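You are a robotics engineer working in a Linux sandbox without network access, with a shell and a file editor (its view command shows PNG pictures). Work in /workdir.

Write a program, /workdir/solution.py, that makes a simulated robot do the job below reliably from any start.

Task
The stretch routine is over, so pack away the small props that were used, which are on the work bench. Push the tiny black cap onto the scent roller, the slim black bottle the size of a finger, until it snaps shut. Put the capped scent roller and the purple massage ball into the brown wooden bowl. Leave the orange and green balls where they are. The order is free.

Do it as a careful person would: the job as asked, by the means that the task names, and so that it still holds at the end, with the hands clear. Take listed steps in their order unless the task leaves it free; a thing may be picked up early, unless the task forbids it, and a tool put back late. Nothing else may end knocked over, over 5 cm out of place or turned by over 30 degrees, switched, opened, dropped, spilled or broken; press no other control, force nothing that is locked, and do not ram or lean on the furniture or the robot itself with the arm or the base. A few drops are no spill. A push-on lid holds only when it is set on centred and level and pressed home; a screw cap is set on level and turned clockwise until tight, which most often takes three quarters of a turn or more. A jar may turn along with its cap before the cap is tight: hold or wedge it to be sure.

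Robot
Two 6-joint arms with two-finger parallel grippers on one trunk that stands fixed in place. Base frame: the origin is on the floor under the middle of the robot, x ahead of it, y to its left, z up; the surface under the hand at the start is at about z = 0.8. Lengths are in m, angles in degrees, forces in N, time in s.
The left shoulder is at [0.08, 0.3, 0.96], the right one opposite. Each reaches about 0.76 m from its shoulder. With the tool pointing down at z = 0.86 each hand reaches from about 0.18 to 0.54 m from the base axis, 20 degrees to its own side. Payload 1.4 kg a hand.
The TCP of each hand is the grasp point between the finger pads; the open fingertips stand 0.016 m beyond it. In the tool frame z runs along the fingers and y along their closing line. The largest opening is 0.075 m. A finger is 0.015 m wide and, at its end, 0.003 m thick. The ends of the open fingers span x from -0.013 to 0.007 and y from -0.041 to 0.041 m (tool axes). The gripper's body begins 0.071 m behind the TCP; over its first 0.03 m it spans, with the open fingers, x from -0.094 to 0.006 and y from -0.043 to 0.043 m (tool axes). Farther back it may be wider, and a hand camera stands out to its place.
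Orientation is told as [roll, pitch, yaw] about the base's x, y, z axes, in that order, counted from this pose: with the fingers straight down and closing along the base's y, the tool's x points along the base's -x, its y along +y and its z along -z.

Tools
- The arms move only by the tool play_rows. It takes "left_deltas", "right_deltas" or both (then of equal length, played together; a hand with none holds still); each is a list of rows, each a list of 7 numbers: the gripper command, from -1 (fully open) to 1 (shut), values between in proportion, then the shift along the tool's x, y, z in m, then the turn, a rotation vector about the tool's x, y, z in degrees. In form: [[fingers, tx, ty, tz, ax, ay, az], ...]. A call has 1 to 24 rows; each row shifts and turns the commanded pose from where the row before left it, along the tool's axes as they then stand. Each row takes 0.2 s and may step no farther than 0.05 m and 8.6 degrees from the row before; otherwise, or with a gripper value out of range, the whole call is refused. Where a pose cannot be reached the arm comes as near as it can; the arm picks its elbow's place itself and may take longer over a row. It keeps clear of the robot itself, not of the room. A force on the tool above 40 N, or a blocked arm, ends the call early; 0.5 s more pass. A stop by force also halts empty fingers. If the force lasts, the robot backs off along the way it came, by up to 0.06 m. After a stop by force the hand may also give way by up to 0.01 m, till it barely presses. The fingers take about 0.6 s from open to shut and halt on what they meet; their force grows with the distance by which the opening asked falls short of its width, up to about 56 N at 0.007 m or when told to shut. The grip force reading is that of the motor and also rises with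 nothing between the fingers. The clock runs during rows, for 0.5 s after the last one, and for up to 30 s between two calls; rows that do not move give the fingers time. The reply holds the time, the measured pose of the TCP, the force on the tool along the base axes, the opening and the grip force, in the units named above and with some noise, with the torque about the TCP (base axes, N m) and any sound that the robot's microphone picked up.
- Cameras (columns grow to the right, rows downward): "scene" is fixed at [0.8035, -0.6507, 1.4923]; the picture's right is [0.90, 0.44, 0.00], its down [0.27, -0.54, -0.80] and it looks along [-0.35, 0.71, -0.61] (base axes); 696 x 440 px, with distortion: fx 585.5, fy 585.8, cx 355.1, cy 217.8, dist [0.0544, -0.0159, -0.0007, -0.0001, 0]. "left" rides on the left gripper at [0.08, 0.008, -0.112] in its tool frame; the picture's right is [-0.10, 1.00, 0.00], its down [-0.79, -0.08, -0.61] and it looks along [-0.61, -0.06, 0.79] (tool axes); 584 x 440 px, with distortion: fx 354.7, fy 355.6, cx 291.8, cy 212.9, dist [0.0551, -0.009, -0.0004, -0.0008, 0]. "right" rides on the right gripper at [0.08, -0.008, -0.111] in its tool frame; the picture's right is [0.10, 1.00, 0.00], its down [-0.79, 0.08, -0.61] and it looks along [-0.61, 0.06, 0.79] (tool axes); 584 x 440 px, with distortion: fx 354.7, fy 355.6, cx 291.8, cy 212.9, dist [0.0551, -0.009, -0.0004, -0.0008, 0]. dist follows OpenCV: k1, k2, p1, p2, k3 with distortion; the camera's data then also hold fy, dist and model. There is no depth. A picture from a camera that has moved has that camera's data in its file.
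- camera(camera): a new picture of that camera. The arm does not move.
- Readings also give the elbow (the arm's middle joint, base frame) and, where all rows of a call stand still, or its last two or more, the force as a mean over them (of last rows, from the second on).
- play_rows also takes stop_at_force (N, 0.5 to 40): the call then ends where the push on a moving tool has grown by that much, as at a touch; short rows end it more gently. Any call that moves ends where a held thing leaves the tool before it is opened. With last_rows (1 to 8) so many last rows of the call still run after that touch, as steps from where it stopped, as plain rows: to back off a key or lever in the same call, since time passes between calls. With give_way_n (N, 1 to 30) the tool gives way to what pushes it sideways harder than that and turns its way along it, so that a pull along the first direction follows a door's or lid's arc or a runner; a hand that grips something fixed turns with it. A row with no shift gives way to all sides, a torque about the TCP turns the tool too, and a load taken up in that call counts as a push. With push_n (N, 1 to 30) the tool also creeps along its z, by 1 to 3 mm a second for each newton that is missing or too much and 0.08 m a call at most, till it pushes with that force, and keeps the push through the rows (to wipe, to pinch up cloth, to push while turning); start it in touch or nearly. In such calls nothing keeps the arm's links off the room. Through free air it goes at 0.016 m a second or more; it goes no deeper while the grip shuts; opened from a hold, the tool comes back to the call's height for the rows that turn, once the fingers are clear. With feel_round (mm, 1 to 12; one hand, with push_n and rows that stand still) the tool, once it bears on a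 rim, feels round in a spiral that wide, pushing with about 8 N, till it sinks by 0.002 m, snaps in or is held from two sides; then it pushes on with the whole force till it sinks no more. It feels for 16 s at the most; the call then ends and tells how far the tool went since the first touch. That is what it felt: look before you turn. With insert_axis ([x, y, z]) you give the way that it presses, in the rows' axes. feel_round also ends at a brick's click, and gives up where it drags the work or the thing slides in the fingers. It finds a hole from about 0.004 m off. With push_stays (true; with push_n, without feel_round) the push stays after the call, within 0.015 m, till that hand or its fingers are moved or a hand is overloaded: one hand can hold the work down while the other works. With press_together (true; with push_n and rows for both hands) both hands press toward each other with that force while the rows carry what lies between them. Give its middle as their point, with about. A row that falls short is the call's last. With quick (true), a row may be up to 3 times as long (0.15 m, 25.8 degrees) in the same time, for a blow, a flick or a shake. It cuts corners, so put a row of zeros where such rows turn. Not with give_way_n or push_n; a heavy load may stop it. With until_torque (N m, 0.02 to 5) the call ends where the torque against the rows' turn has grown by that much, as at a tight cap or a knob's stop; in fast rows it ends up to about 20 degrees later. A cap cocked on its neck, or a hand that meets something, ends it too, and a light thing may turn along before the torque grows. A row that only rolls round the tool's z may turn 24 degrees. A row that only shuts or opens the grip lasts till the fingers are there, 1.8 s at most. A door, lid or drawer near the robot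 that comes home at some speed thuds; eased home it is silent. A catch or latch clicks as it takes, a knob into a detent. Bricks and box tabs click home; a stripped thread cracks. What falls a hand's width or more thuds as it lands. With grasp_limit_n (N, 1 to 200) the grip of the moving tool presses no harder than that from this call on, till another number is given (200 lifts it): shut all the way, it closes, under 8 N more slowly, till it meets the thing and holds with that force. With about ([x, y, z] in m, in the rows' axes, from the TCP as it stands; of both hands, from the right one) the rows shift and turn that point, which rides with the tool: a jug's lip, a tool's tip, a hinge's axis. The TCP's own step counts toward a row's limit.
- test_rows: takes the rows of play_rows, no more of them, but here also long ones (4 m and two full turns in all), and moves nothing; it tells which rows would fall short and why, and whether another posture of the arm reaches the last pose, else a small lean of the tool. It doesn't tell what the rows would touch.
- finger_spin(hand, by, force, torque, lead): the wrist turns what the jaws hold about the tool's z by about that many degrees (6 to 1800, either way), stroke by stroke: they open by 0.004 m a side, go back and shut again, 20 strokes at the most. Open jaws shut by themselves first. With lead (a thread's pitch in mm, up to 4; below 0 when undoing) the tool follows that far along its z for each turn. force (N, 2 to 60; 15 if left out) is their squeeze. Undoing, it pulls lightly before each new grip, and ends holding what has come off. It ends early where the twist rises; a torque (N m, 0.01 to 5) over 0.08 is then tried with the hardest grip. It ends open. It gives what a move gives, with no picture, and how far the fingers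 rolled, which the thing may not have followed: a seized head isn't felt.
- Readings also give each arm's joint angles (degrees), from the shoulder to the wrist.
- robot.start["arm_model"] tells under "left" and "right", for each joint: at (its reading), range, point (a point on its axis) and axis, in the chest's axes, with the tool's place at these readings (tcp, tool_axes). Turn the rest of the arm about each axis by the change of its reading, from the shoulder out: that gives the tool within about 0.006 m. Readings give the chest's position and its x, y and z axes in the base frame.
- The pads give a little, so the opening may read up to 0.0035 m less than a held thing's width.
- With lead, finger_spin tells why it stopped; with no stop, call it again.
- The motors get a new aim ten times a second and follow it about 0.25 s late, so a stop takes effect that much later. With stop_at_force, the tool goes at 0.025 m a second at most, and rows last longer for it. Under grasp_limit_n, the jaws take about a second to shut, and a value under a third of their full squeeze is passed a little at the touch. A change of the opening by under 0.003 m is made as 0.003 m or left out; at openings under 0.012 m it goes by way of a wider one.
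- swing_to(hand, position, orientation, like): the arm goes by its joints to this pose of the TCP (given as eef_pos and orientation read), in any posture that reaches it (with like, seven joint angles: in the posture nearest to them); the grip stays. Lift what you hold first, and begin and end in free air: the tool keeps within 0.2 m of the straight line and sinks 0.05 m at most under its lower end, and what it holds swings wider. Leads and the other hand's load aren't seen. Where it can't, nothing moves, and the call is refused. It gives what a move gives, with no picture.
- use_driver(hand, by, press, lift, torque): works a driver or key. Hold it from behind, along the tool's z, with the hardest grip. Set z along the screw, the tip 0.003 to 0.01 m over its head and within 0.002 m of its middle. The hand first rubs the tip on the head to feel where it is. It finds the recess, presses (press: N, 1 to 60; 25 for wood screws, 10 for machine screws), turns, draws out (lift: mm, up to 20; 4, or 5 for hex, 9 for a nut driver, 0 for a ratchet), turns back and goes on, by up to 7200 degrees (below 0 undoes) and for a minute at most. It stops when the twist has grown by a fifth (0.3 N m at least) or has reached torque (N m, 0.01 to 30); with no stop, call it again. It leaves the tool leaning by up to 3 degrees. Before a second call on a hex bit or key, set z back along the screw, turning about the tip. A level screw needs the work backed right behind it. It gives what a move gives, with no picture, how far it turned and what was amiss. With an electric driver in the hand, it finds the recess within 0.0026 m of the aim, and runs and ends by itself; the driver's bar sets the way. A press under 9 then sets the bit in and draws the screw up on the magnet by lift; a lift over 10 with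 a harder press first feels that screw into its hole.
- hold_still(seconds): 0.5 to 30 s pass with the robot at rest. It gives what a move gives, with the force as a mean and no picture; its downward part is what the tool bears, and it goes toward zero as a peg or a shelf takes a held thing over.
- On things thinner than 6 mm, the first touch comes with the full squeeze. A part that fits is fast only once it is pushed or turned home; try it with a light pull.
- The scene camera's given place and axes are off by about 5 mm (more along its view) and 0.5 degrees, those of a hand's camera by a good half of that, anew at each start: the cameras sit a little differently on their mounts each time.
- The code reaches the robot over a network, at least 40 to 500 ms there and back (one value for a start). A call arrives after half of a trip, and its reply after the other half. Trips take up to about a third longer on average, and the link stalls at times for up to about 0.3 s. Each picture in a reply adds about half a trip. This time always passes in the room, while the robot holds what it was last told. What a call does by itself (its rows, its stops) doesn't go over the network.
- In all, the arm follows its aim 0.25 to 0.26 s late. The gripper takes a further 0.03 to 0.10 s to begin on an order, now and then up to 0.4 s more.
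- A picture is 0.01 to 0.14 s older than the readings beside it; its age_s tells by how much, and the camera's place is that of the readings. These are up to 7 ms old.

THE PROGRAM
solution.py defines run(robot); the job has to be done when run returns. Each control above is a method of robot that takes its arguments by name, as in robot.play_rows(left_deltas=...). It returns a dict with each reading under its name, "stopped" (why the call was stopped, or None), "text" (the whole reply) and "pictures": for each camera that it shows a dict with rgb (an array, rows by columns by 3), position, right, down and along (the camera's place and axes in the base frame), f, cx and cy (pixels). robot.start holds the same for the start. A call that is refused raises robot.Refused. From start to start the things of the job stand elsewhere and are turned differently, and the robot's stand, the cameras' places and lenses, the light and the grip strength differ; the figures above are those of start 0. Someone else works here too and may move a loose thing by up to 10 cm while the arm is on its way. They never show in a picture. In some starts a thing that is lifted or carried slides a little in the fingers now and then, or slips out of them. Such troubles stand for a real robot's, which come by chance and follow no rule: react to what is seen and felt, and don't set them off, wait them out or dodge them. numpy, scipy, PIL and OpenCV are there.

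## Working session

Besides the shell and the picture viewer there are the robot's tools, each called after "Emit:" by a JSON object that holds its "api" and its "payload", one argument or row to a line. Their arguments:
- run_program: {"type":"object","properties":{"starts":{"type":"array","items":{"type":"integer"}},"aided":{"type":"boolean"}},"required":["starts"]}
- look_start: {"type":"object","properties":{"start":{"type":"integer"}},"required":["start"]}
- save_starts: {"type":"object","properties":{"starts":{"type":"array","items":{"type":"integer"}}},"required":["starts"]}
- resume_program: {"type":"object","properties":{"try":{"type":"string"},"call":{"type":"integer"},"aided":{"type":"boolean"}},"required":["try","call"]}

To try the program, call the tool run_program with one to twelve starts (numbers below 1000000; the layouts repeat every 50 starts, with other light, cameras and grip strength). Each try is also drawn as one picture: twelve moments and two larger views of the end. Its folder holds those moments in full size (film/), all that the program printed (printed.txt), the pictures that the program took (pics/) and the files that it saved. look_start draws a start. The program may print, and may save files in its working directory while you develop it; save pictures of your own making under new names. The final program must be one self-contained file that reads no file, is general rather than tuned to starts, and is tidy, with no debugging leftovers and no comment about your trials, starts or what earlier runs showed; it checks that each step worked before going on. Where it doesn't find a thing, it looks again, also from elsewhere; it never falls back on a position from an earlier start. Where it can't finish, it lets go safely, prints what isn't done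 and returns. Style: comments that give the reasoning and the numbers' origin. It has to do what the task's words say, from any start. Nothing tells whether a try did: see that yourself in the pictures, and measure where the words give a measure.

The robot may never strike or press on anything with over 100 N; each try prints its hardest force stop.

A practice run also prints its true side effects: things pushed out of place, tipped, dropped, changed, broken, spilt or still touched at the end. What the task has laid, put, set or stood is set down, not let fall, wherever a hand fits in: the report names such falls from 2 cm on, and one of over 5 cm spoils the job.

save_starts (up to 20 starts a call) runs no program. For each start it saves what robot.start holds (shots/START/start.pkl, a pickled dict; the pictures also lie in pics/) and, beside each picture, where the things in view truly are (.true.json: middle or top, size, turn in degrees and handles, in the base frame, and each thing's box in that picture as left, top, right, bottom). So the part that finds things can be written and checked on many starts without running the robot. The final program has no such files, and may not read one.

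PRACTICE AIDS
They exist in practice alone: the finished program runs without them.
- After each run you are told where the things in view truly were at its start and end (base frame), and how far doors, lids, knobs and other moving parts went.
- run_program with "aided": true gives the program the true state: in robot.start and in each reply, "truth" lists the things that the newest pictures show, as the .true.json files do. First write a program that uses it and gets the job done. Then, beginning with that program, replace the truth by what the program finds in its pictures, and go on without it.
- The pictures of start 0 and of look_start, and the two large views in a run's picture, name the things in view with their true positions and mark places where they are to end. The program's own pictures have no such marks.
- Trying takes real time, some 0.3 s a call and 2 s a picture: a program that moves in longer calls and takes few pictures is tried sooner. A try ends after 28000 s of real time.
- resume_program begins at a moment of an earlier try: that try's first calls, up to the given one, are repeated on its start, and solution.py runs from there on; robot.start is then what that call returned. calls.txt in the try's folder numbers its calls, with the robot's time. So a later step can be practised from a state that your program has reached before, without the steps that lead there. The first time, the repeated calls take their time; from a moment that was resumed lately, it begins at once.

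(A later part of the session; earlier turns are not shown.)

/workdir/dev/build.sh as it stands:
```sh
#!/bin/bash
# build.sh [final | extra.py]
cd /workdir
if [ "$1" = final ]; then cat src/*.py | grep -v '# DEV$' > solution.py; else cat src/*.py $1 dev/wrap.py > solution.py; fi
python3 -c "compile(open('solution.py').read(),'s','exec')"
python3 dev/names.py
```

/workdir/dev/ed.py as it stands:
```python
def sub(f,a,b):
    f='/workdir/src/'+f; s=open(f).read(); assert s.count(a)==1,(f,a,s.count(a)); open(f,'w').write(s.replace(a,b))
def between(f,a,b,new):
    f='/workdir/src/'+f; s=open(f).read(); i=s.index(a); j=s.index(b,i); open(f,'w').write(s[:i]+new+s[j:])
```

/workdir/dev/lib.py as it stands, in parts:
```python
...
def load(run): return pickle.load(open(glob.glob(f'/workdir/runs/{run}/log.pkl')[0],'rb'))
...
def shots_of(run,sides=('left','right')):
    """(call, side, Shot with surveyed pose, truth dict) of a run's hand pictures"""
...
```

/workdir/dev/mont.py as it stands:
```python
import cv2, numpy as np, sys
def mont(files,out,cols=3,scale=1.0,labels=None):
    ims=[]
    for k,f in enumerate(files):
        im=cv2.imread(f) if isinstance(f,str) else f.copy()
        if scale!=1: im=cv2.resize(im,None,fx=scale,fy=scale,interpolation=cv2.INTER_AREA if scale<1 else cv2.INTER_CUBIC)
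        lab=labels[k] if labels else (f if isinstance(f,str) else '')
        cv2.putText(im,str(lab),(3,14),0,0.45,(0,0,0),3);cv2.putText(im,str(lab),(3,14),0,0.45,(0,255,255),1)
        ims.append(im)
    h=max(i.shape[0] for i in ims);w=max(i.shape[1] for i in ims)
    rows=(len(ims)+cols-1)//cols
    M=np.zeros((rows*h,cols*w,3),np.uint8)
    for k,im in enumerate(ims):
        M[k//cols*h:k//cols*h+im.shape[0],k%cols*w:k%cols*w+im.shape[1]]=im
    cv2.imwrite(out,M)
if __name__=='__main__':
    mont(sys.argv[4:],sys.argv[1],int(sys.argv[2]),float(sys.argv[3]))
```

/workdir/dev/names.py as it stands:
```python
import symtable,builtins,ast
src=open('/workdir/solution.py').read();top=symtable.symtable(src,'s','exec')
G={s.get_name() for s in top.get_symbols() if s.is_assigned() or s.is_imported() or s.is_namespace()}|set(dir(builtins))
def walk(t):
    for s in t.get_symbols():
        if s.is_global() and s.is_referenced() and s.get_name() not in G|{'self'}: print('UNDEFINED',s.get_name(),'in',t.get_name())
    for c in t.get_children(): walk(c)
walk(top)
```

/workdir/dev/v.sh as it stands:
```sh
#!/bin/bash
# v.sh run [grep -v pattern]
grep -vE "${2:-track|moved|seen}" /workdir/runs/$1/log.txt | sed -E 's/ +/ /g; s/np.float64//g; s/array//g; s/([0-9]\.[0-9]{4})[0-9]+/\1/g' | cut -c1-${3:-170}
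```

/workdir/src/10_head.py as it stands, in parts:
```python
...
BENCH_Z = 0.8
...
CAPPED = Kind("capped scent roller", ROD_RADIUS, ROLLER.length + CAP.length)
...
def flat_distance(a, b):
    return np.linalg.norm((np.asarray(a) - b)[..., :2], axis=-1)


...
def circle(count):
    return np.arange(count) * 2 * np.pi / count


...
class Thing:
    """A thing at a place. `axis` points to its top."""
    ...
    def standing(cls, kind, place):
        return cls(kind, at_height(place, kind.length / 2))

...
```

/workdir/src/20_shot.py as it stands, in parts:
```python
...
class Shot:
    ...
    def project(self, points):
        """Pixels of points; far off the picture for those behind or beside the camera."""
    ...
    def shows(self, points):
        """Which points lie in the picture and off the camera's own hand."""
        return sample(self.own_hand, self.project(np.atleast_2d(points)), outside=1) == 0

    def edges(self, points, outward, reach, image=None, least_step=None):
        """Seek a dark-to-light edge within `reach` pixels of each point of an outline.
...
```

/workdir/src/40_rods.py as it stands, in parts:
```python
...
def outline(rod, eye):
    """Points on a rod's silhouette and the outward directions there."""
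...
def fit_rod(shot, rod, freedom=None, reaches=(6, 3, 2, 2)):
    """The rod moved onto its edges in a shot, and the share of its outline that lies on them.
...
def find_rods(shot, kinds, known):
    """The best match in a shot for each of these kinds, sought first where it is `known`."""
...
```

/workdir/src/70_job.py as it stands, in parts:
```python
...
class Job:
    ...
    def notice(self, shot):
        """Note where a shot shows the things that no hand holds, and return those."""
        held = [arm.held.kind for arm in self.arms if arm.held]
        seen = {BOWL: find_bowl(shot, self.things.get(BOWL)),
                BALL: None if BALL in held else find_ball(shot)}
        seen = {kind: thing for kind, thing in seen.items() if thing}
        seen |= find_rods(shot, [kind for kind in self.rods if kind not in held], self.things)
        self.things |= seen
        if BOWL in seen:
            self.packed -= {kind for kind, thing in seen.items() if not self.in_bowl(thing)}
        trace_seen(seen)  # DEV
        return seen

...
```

View /tmp/m.png

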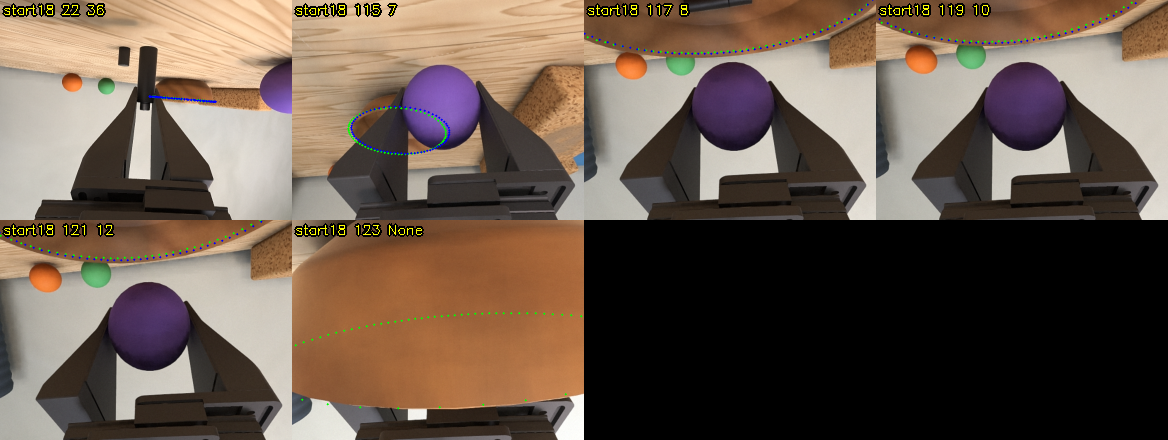

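```bash
cd /workdir/dev && python3 - <<'EOF'
from ed import *
sub('70_job.py','''        seen = {kind: thing for kind, thing in seen.items() if thing}
        seen |= find_rods(shot, [kind for kind in self.rods if kind not in held], self.things)
''','''        seen |= find_rods(shot, [kind for kind in self.rods if kind not in held], self.things)
        # A far and grazing view tells too little of the distance.
        sight = 0.25 + 3 * (shot.origin[2] - BENCH_Z)
        seen = {kind: thing for kind, thing in seen.items()
                if thing and flat_distance(thing.centre, shot.origin) < sight}
''')
EOF
./build.sh
```

```text
(no output)
```

Emit:
{"api": "run_program", "payload": {
  "starts": [5,39,27,33,3,10],
  "aided": true
}}

```text
start 5: the program ran to its end; ended at 255 s after 148 calls; force stops 0; side effects: none; picture: runs/023_start5/film.png
truly, at the start (base frame, m): scent roller middle [0.743, -0.074, 0.824], turned 49.0 degrees; massage ball middle [0.489, -0.067, 0.831], turned -92.0 degrees; ball bowl middle [0.754, 0.123, 0.828], turned -90.0 degrees; roller cap middle [0.5, -0.17, 0.81], turned 0.0 degrees; add key middle [0.631, -0.355, 0.859], slid to -0.0 (shut 0.0, open 0.002); hold timer middle [0.625, -0.395, 0.829], turned -90.0 degrees; start key middle [0.631, -0.395, 0.859], slid to -0.0 (shut 0.0, open 0.002); clear key middle [0.631, -0.435, 0.859], slid to -0.0 (shut 0.0, open 0.002); strap ring middle [0.597, -0.495, 0.802], turned 0.0 degrees; sponge middle [0.725, -0.375, 0.816]; yoga block middle [0.715, 0.435, 0.838], turned -9.0 degrees; mat spray trigger middle [0.81, -0.369, 0.98], turned to -0.0 degrees (shut 0.0, open 20.0)
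truly, at the end (base frame, m): scent roller middle [0.776, 0.152, 0.813], turned -101.0 degrees; massage ball middle [0.754, 0.125, 0.837], turned -155.0 degrees; ball bowl middle [0.754, 0.123, 0.828], turned -90.0 degrees; strap ring middle [0.597, -0.495, 0.802], turned 0.0 degrees; clear key middle [0.631, -0.435, 0.859], slid to -0.0 (shut 0.0, open 0.002); start key middle [0.631, -0.395, 0.859], slid to -0.0 (shut 0.0, open 0.002); hold timer middle [0.625, -0.395, 0.829], turned -90.0 degrees; add key middle [0.631, -0.355, 0.859], slid to -0.0 (shut 0.0, open 0.002); yoga block middle [0.715, 0.435, 0.838], turned -9.0 degrees; sponge middle [0.725, -0.375, 0.816]
truly, parts that move: add key slides from 0 (shut) to 2 (open) mm: -0 at the start, -0 to -0 on the way, -0 at the end; start key slides from 0 (shut) to 2 (open) mm: -0 at the start, -0 to -0 on the way, -0 at the end; clear key slides from 0 (shut) to 2 (open) mm: -0 at the start, -0 to -0 on the way, -0 at the end; mat spray trigger turns from 0 (shut) to 20 (open) degrees: -0 at the start, -0 to -0 on the way, -0 at the end; middle bench drawer slides from 0 (shut) to 360 (open) mm: 0 at the start, 0 to 0 on the way, 0 at the end

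start 39: the program ran to its end; ended at 354 s after 155 calls; force stops 0; side effects: none; picture: runs/023_start39/film.png
truly, at the start (base frame, m): scent roller middle [0.695, -0.221, 0.824], turned 100.0 degrees; massage ball middle [0.677, -0.045, 0.831], turned 79.0 degrees; ball bowl middle [0.649, 0.131, 0.828], turned -13.0 degrees; roller cap middle [0.5, -0.22, 0.81], turned 0.0 degrees; hold timer middle [0.625, -0.445, 0.829], turned -90.0 degrees; strap ring middle [0.597, -0.545, 0.802], turned 0.0 degrees; yoga block middle [0.715, 0.385, 0.838], turned -9.0 degrees
truly, at the end (base frame, m): scent roller middle [0.656, 0.145, 0.813], turned -174.0 degrees; massage ball middle [0.62, 0.14, 0.837], turned -106.0 degrees; ball bowl middle [0.649, 0.131, 0.828], turned -13.0 degrees; hold timer middle [0.625, -0.445, 0.829], turned -90.0 degrees; clear key middle [0.631, -0.485, 0.859], slid to -0.0 (shut 0.0, open 0.002); strap ring middle [0.597, -0.545, 0.802], turned 0.0 degrees; yoga block middle [0.715, 0.385, 0.838], turned -9.0 degrees; sponge middle [0.725, -0.425, 0.816]
truly, parts that move: add key slides from 0 (shut) to 2 (open) mm: -0 at the start, -0 to -0 on the way, -0 at the end; mat spray trigger turns from 0 (shut) to 20 (open) degrees: -0 at the start, -0 to -0 on the way, -0 at the end; start key slides from 0 (shut) to 2 (open) mm: -0 at the start, -0 to -0 on the way, -0 at the end; clear key slides from 0 (shut) to 2 (open) mm: -0 at the start, -0 to -0 on the way, -0 at the end; middle bench drawer slides from 0 (shut) to 360 (open) mm: 0 at the start, 0 to 0 on the way, 0 at the end

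start 27: the program ran to its end; ended at 249 s after 131 calls; force stops 0; side effects: none; picture: runs/023_start27/film.png
truly, at the start (base frame, m): scent roller middle [0.747, -0.146, 0.824], turned -70.0 degrees; massage ball middle [0.604, 0.016, 0.831], turned 103.0 degrees; ball bowl middle [0.703, 0.196, 0.828], turned -153.0 degrees; roller cap middle [0.5, -0.17, 0.81], turned 0.0 degrees; add key middle [0.631, -0.355, 0.859], slid to -0.0 (shut 0.0, open 0.002); hold timer middle [0.625, -0.395, 0.829], turned -90.0 degrees; start key middle [0.631, -0.395, 0.859], slid to -0.0 (shut 0.0, open 0.002); clear key middle [0.631, -0.435, 0.859], slid to -0.0 (shut 0.0, open 0.002); strap ring middle [0.597, -0.495, 0.802], turned 0.0 degrees; sponge middle [0.725, -0.375, 0.816]; yoga block middle [0.715, 0.435, 0.838], turned -9.0 degrees; mat spray trigger middle [0.81, -0.369, 0.98], turned to -0.0 degrees (shut 0.0, open 20.0)
truly, at the end (base frame, m): scent roller middle [0.743, 0.208, 0.813], turned -12.0 degrees; massage ball middle [0.679, 0.199, 0.837], turned 127.0 degrees; ball bowl middle [0.703, 0.196, 0.828], turned -153.0 degrees; strap ring middle [0.597, -0.495, 0.802], turned 0.0 degrees; clear key middle [0.631, -0.435, 0.859], slid to -0.0 (shut 0.0, open 0.002); start key middle [0.631, -0.395, 0.859], slid to -0.0 (shut 0.0, open 0.002); hold timer middle [0.625, -0.395, 0.829], turned -90.0 degrees; add key middle [0.631, -0.355, 0.859], slid to -0.0 (shut 0.0, open 0.002); yoga block middle [0.715, 0.435, 0.838], turned -9.0 degrees; sponge middle [0.725, -0.375, 0.816]
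truly, parts that move: add key slides from 0 (shut) to 2 (open) mm: -0 at the start, -0 to -0 on the way, -0 at the end; start key slides from 0 (shut) to 2 (open) mm: -0 at the start, -0 to -0 on the way, -0 at the end; clear key slides from 0 (shut) to 2 (open) mm: -0 at the start, -0 to -0 on the way, -0 at the end; mat spray trigger turns from 0 (shut) to 20 (open) degrees: -0 at the start, -0 to -0 on the way, -0 at the end; middle bench drawer slides from 0 (shut) to 360 (open) mm: 0 at the start, 0 to 0 on the way, 0 at the end

start 33: the program ran to its end; ended at 263 s after 128 calls; force stops 0; side effects: none; picture: runs/023_start33/film.png
truly, at the start (base frame, m): scent roller middle [0.64, -0.174, 0.824], turned -31.0 degrees; massage ball middle [0.664, -0.042, 0.831], turned 167.0 degrees; ball bowl middle [0.699, 0.163, 0.828], turned 53.0 degrees; roller cap middle [0.45, -0.17, 0.81], turned 0.0 degrees; hold timer middle [0.575, -0.395, 0.829], turned -90.0 degrees; strap ring middle [0.547, -0.495, 0.802], turned 0.0 degrees; yoga block middle [0.665, 0.435, 0.838], turned -9.0 degrees; stretch strap middle [0.731, -0.549, 0.819], its own corners [[0.568, -0.515, 0.802], [0.761, -0.57, 0.801], [0.761, -0.57, 0.841], [0.568, -0.475, 0.802]], 21% lying open
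truly, at the end (base frame, m): scent roller middle [0.73, 0.156, 0.813], turned 84.0 degrees; massage ball middle [0.668, 0.174, 0.837], turned -172.0 degrees; ball bowl middle [0.699, 0.163, 0.828], turned 53.0 degrees; strap ring middle [0.547, -0.495, 0.802], turned 0.0 degrees; hold timer middle [0.575, -0.395, 0.829], turned -90.0 degrees; yoga block middle [0.665, 0.435, 0.838], turned -9.0 degrees
truly, parts that move: add key slides from 0 (shut) to 2 (open) mm: -0 at the start, -0 to -0 on the way, -0 at the end; clear key slides from 0 (shut) to 2 (open) mm: -0 at the start, -0 to -0 on the way, -0 at the end; start key slides from 0 (shut) to 2 (open) mm: -0 at the start, -0 to -0 on the way, -0 at the end; mat spray trigger turns from 0 (shut) to 20 (open) degrees: -0 at the start, -0 to -0 on the way, -0 at the end

start 3: the program ran to its end; ended at 262 s after 130 calls; force stops 0; side effects: none; picture: runs/023_start3/film.png
truly, at the start (base frame, m): scent roller middle [0.582, -0.269, 0.824], turned 130.0 degrees; massage ball middle [0.493, -0.122, 0.831], turned -43.0 degrees; ball bowl middle [0.576, 0.136, 0.828], turned 19.0 degrees; roller cap middle [0.45, -0.22, 0.81], turned 0.0 degrees; add key middle [0.581, -0.405, 0.859], slid to -0.0 (shut 0.0, open 0.002); start key middle [0.581, -0.445, 0.859], slid to -0.0 (shut 0.0, open 0.002); hold timer middle [0.575, -0.445, 0.829], turned -90.0 degrees; yoga block middle [0.665, 0.385, 0.838], turned -9.0 degrees; strap ring middle [0.547, -0.545, 0.802], turned 0.0 degrees; sponge middle [0.675, -0.425, 0.816]; middle bench drawer middle [0.5, -0.05, 0.668], slid to 0.0 (shut 0.0, open 0.36); mat spray trigger middle [0.76, -0.419, 0.98], turned to -0.0 degrees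 (shut 0.0, open 20.0); mat spray middle [0.79, -0.415, 0.912], turned 8.0 degrees
truly, at the end (base frame, m): scent roller middle [0.604, 0.127, 0.813], turned -107.0 degrees; massage ball middle [0.54, 0.143, 0.837], turned -17.0 degrees; ball bowl middle [0.576, 0.136, 0.828], turned 19.0 degrees; start key middle [0.581, -0.445, 0.859], slid to -0.0 (shut 0.0, open 0.002); add key middle [0.581, -0.405, 0.859], slid to -0.0 (shut 0.0, open 0.002); clear key middle [0.581, -0.485, 0.859], slid to -0.0 (shut 0.0, open 0.002); hold timer middle [0.575, -0.445, 0.829], turned -90.0 degrees; strap ring middle [0.547, -0.545, 0.802], turned 0.0 degrees; yoga block middle [0.665, 0.385, 0.838], turned -9.0 degrees; sponge middle [0.675, -0.425, 0.816]
truly, parts that move: add key slides from 0 (shut) to 2 (open) mm: -0 at the start, -0 to -0 on the way, -0 at the end; start key slides from 0 (shut) to 2 (open) mm: -0 at the start, -0 to -0 on the way, -0 at the end; middle bench drawer slides from 0 (shut) to 360 (open) mm: 0 at the start, 0 to 0 on the way, 0 at the end; mat spray trigger turns from 0 (shut) to 20 (open) degrees: -0 at the start, -0 to -0 on the way, -0 at the end; clear key slides from 0 (shut) to 2 (open) mm: -0 at the start, -0 to -0 on the way, -0 at the end; left bench drawer slides from 0 (shut) to 360 (open) mm: 0 at the start, 0 to 0 on the way, 0 at the end

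start 10: the program ran to its end; ended at 443 s after 210 calls; force stops 0; side effects: none; picture: runs/023_start10/film.png
truly, at the start (base frame, m): scent roller middle [0.662, -0.208, 0.824], turned 177.0 degrees; massage ball middle [0.441, 0.014, 0.831], turned -48.0 degrees; ball bowl middle [0.68, 0.233, 0.828], turned -154.0 degrees; add key middle [0.581, -0.305, 0.859], slid to -0.0 (shut 0.0, open 0.002); start key middle [0.581, -0.345, 0.859], slid to -0.0 (shut 0.0, open 0.002); hold timer middle [0.575, -0.345, 0.829], turned -90.0 degrees; roller cap middle [0.45, -0.12, 0.81], turned 0.0 degrees; clear key middle [0.581, -0.385, 0.859], slid to -0.0 (shut 0.0, open 0.002); sponge middle [0.675, -0.325, 0.816]; yoga block middle [0.665, 0.485, 0.838], turned -9.0 degrees; mat spray trigger middle [0.76, -0.319, 0.98], turned to -0.0 degrees (shut 0.0, open 20.0); stretch strap middle [0.731, -0.499, 0.819], its own corners [[0.568, -0.465, 0.802], [0.761, -0.52, 0.801], [0.761, -0.52, 0.841], [0.568, -0.425, 0.802]], 21% lying open; mat spray middle [0.79, -0.315, 0.912], turned 8.0 degrees
truly, at the end (base frame, m): scent roller middle [0.716, 0.23, 0.813], turned 87.0 degrees; massage ball middle [0.652, 0.241, 0.837], turned 5.0 degrees; ball bowl middle [0.68, 0.233, 0.828], turned -154.0 degrees; strap ring middle [0.547, -0.445, 0.802], turned 0.0 degrees; clear key middle [0.581, -0.385, 0.859], slid to -0.0 (shut 0.0, open 0.002); start key middle [0.581, -0.345, 0.859], slid to -0.0 (shut 0.0, open 0.002); hold timer middle [0.575, -0.345, 0.829], turned -90.0 degrees; add key middle [0.581, -0.305, 0.859], slid to -0.0 (shut 0.0, open 0.002); yoga block middle [0.665, 0.485, 0.838], turned -9.0 degrees; sponge middle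 [0.675, -0.325, 0.816]; right bench drawer middle [0.5, -0.697, 0.668], slid to 0.0 (shut 0.0, open 0.36)
truly, parts that move: add key slides from 0 (shut) to 2 (open) mm: -0 at the start, -0 to -0 on the way, -0 at the end; start key slides from 0 (shut) to 2 (open) mm: -0 at the start, -0 to -0 on the way, -0 at the end; clear key slides from 0 (shut) to 2 (open) mm: -0 at the start, -0 to -0 on the way, -0 at the end; mat spray trigger turns from 0 (shut) to 20 (open) degrees: -0 at the start, -0 to -0 on the way, -0 at the end; right bench drawer slides from 0 (shut) to 360 (open) mm: 0 at the start, 0 to 0 on the way, 0 at the end
Setback: the capped scent roller was not where it had seemed to be.
```

```bash
cd /workdir/dev && cat > sumr.py <<'EOF'
import sys,glob,re,pickle,numpy as np
for d in sorted(glob.glob('/workdir/runs/%s_*'%sys.argv[1])):
    t=open(d+'/log.txt').read();L=pickle.load(open(d+'/log.pkl','rb'));T={};dist=None
    for c in L:
        N={x['name']:x for x in c['r'].get('truth') or []}
        if 'roller cap' in N and 'scent roller' in N: dist=(round(1e3*np.linalg.norm(np.subtract(N['roller cap']['centre'],N['scent roller']['centre'])),1),N['scent roller']['centre'][2])
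    ap=' '.join(a[0]+b[:4] for a,b in re.findall(r'approach (\w+) (\w+)',t))
    print(d.split('_')[-1],'snap',t.count('heard: snap'),'press',re.findall(r'press (\d+)',t)[-1:],'cap-roller',*(dist or ()),'reloc',t.count('relocate'),'slid',t.count('SLID'),'setb',t.count('SETBACK'),'heard',set(re.findall(r"heard: ([^']*)",t))-{'snap'},'falls',[round(float(x)*1e3) for x in re.findall(r'lay fall ([\d.e-]+)',t)],'|',ap)
EOF
python3 sumr.py 023; ./v.sh 023_start10 "track|moved|press|off|HELD" 150 | grep -A44 "ROUND \['capped" | head -44
```

```text
start10 snap 1 press ['16'] cap-roller 29.0 0.813 reloc 1 slid 1 setb 1 heard set() falls [5, 4] | rscen rcap rscen lcapp lcapp lcapp lcapp lcapp lcapp lcapp lcapp lcapp lcapp lbowl lpurp lbowl
start27 snap 1 press ['24'] cap-roller 28.6 0.813 reloc 1 slid 0 setb 0 heard set() falls [14, 2] | rscen rcap rscen lcapp lbowl lpurp lbowl
start3 snap 1 press ['20'] cap-roller 29.4 0.813 reloc 1 slid 1 setb 0 heard set() falls [5, 2] | rscen rcap rscen lcapp lbowl lpurp lbowl
start33 snap 1 press ['24'] cap-roller 29.2 0.813 reloc 1 slid 0 setb 0 heard set() falls [5, 7] | rscen rcap rscen lcapp lbowl lpurp lbowl
start39 snap 1 press ['16'] cap-roller 29.2 0.813 reloc 2 slid 0 setb 0 heard set() falls [11, 2, 2] | rscen rcap rscen lcapp lbowl lpurp rpurp lpurp lbowl
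start5 snap 1 press ['24'] cap-roller 28.6 0.813 reloc 1 slid 0 setb 0 heard set() falls [25, 25, 26, 38, 44] | rscen rcap rscen lcapp lcapp lbowl lbowl lpurp lbowl lbowl lbowl
[76 132s] ROUND ['capped scent roller', 'purple ball']
[76 132s] locate left bowl
[79 140s] seen bowl[677. 233.] e[-3. -0.];
[79 140s] locate left capped scent roller
[81 144s] seen purple[442. 11.] e[ 1. -3.]; capped[472. -96.] e[-0. -2.];
[81 144s] approach left capped scent roller (([467.11, -97.55, 861.54]), (7.2896))
[85 161s] seen purple[440. 14.] e[-1. -0.];
[85 161s] locate left capped scent roller
[87 167s] seen purple[442. 12.] e[ 1. -2.]; capped[472. -95.] e[-0. -1.];
[87 167s] approach left capped scent roller (([466.85, -96.59, 861.54]), (7.2357))
[91 176s] seen purple[441. 14.] e[ 0. -0.]; capped[472. -95.] e[-0. -1.];
[93 179s] seen purple[441. 15.] e[-0. 1.];
[93 179s] locate left capped scent roller
[97 189s] seen purple[442. 12.] e[ 1. -2.]; capped[472. -96.] e[-0. -2.];
[97 189s] approach left capped scent roller (([466.87, -96.91, 861.54]), (7.2200))
[101 198s] seen purple[441. 14.] e[0. 0.]; capped[472. -95.] e[-0. -1.];
[103 201s] seen purple[441. 15.] e[-0. 1.];
[103 201s] locate left capped scent roller
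[107 211s] seen purple[442. 12.] e[ 1. -2.]; capped[472. -96.] e[-0. -2.];
[107 211s] approach left capped scent roller (([466.78, -97.2 , 861.54]), (7.2518))
[111 220s] seen purple[441. 14.] e[-0. 0.];
[111 220s] locate left capped scent roller
[114 227s] seen purple[442. 12.] e[ 1. -2.]; capped[472. -96.] e[-0. -2.];
[114 227s] approach left capped scent roller (([466.95, -97.13, 861.54]), (7.2428))
[118 236s] seen purple[442. 14.] e[ 1. -0.]; capped[472. -96.] e[-0. -2.];
[120 240s] seen purple[441. 14.] e[-0. -0.];
[120 240s] SETBACK the capped scent roller was not where it had seemed to be
[120 240s] ROUND ['capped scent roller', 'purple ball']
[120 240s] locate left bowl
[124 250s] seen bowl[678. 232.] e[-2. -1.];
[124 250s] locate left capped scent roller
[126 255s] seen purple[442. 12.] e[ 1. -2.]; capped[472. -96.] e[-0. -2.];
[126 255s] approach left capped scent roller (([467.06, -97.39, 861.54]), (7.2396))
[129 271s] seen purple[442. 14.] e[1. 0.];
[129 271s] locate left capped scent roller
[132 278s] seen purple[442. 12.] e[ 1. -2.]; capped[472. -96.] e[-0. -2.];
[132 278s] approach left capped scent roller (([467.07, -97.15, 861.54]), (7.2509))
[136 287s] seen purple[441. 14.] e[-0. -0.]; capped[472. -96.] e[-0. -2.];
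[138 291s] seen purple[441. 14.] e[-0. 0.];
[138 291s] locate left capped scent roller
[142 300s] seen purple[442. 12.] e[ 1. -2.]; capped[472. -96.] e[-0. -2.];
[142 300s] approach left capped scent roller (([467.11, -97.5 , 861.54]), (7.2707))
[146 309s] seen purple[441. 14.] e[-0. -0.]; capped[472. -96.] e[-0. -2.];
[148 313s] seen purple[441. 15.] e[-0. 1.];
```

```bash
cd /workdir/dev && cat > t30.py <<'EOF'
from lib import *
ims=[];labs=[]
for k,side,s,T in shots_of('023_start10',('left',)):
    if k in (85,91,93,103,111,120):
        rod,on=fit_rod(s,Thing.standing(CAPPED,[.472,-.096]),reaches=(10,6,3,2,2))
        pts,out=outline(rod,s.origin);n,m,f=s.edges(pts,out,2);sh=s.shows(pts)
        c=s.project(rod.centre).astype(int);im=cv2.resize(s.rgb[...,::-1],None,fx=2,fy=2)
        for p,g,h in zip(s.project(pts),f,sh): cv2.circle(im,tuple((2*p+.5).round().astype(int)),1,(0,255,0) if g and h else (0,0,255) if h else (255,0,0),-1)
        ims.append(cv2.getRectSubPix(im,(400,440),tuple(map(float,2*c))));labs.append('%d %.2f'%(k,on))
mont(ims,'/tmp/m.png',3,1,labs)
EOF
python3 t30.py; ./v.sh 023_start5 "track|press|off|moved" 150 | grep -A40 "ROUND \['purple" | tail -27
```

```text
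[122 204s] HELD true-est [-5.3 10.9 -1.5] tilt 1 0 z [0.797, 0.862] gap 0.0576 tied True
[123 204s] HELD true-est [-5.4 10.9 -2.5] tilt 1 0 z [0.797, 0.862] gap 0.0576 tied True
[123 204s] seen
[123 204s] locate left bowl
[127 213s] HELD true-est [-14.5 3.3 0.7] tilt 21 22 z [0.879, 0.97] gap 0.0568 tied True
[127 213s] seen
[128 213s] seen bowl[761. 130.] e[7. 7.]; capped[724. 131.] e[ 7. -2.];
[131 218s] HELD true-est [-12.1 6.9 1. ] tilt 21 22 z [0.883, 0.974] gap 0.0568 tied True
[131 218s] seen bowl[757. 119.] e[ 3. -4.];
[131 218s] lay fall 0.0259 23.9560
[131 218s] approach left bowl (([714.18, 130.04, 857.13]), (23.9560))
[133 223s] HELD true-est [-24.3 6.5 -9.2] tilt 26 26 z [0.886, 0.982] gap 0.0568 tied False
[133 223s] seen bowl[770. 118.] e[16. -5.];
[133 223s] lay fall 0.0378 47.2650
[133 223s] approach left bowl (([725.77, 92.42, 870.64]), (47.2650))
[136 228s] HELD true-est [-22.3 10.7 -9.6] tilt 30 30 z [0.887, 0.986] gap 0.0568 tied False
[136 228s] seen bowl[794. 101.] e[ 40. -22.];
[136 228s] lay fall 0.0443 62.3793
[136 228s] approach left bowl (([744.8 , 114.51, 872.82]), (62.3793))
[139 232s] HELD true-est [-23.5 7. -9.7] tilt 35 35 z [0.886, 0.989] gap 0.0568 tied False
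[139 232s] seen
[141 237s] HELD true-est [-25.6 7.8 -7.9] tilt 39 39 z [0.846, 0.951] gap 0.0568 tied False
[141 237s] seen
[141 237s] HELD true-est [-25.6 7.8 -7.9] tilt 39 39 z [0.846, 0.951] gap 0.0568 tied False
[144 244s] locate left bowl
[147 250s] seen bowl[754. 119.] e[ 0. -4.]; purple[777. 114.] e[ 23. -11.];
[147 250s] ROUND []
```

View /tmp/m.png

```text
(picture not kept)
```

```bash
cd /workdir; ls; wc -l src/*.py; cat dev/build.sh; ls dev runs | head -150
```

```text
dev
pics
runs
shots
solution.py
src
start0
  217 src/10_head.py
  216 src/20_shot.py
  239 src/30_survey.py
  165 src/40_rods.py
   79 src/50_round.py
  194 src/55_plan.py
  180 src/60_arm.py
  497 src/70_job.py
 1787 total
#!/bin/bash
# build.sh [final | extra.py]
cd /workdir
if [ "$1" = final ]; then cat src/*.py | grep -v '# DEV$' > solution.py; else cat src/*.py $1 dev/wrap.py > solution.py; fi
python3 -c "compile(open('solution.py').read(),'s','exec')"
python3 dev/names.py
dev:
an1.py
an2.py
an3.py
an4.py
an5.py
an6.py
base0.py
build.sh
e2.py
e3.py
e4.py
e5.py
ed.py
lib.py
mont.py
names.py
sumr.py
t1.py
t10.py
t11.py
t12.py
t13.py
t14.py
t15.py
t16.py
t17.py
t18.py
t19.py
t2.py
t20.py
t21.py
t22.py
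t23.py
t24.py
t25.py
t26.py
t27.py
t28.py
t29.py
t3.py
t30.py
t4.py
t5.py
t6.py
t7.py
t8.py
t9.py
v.sh
wrap.py
x_lag.py
x_lay.py

runs:
003_start0
004_start14
004_start17
004_start7
004_start8
005_start20
006_start2
007_start12
007_start6
008_start0
008_start9
009_start0
010_start0
011_start11
011_start2
011_start23
011_start9
012_start11
012_start2
012_start23
012_start4
012_start5
012_start9
013_start1
013_start18
013_start24
013_start32
013_start39
013_start5
014_start0
015_start0
015_start6
016_start18
016_start24
016_start32
016_start5
017_start5
018_start5
019_start5
020_start0
021_start5
022_start24
022_start32
022_start39
022_start5
023_start10
023_start27
023_start3
023_start33
023_start39
023_start5
```

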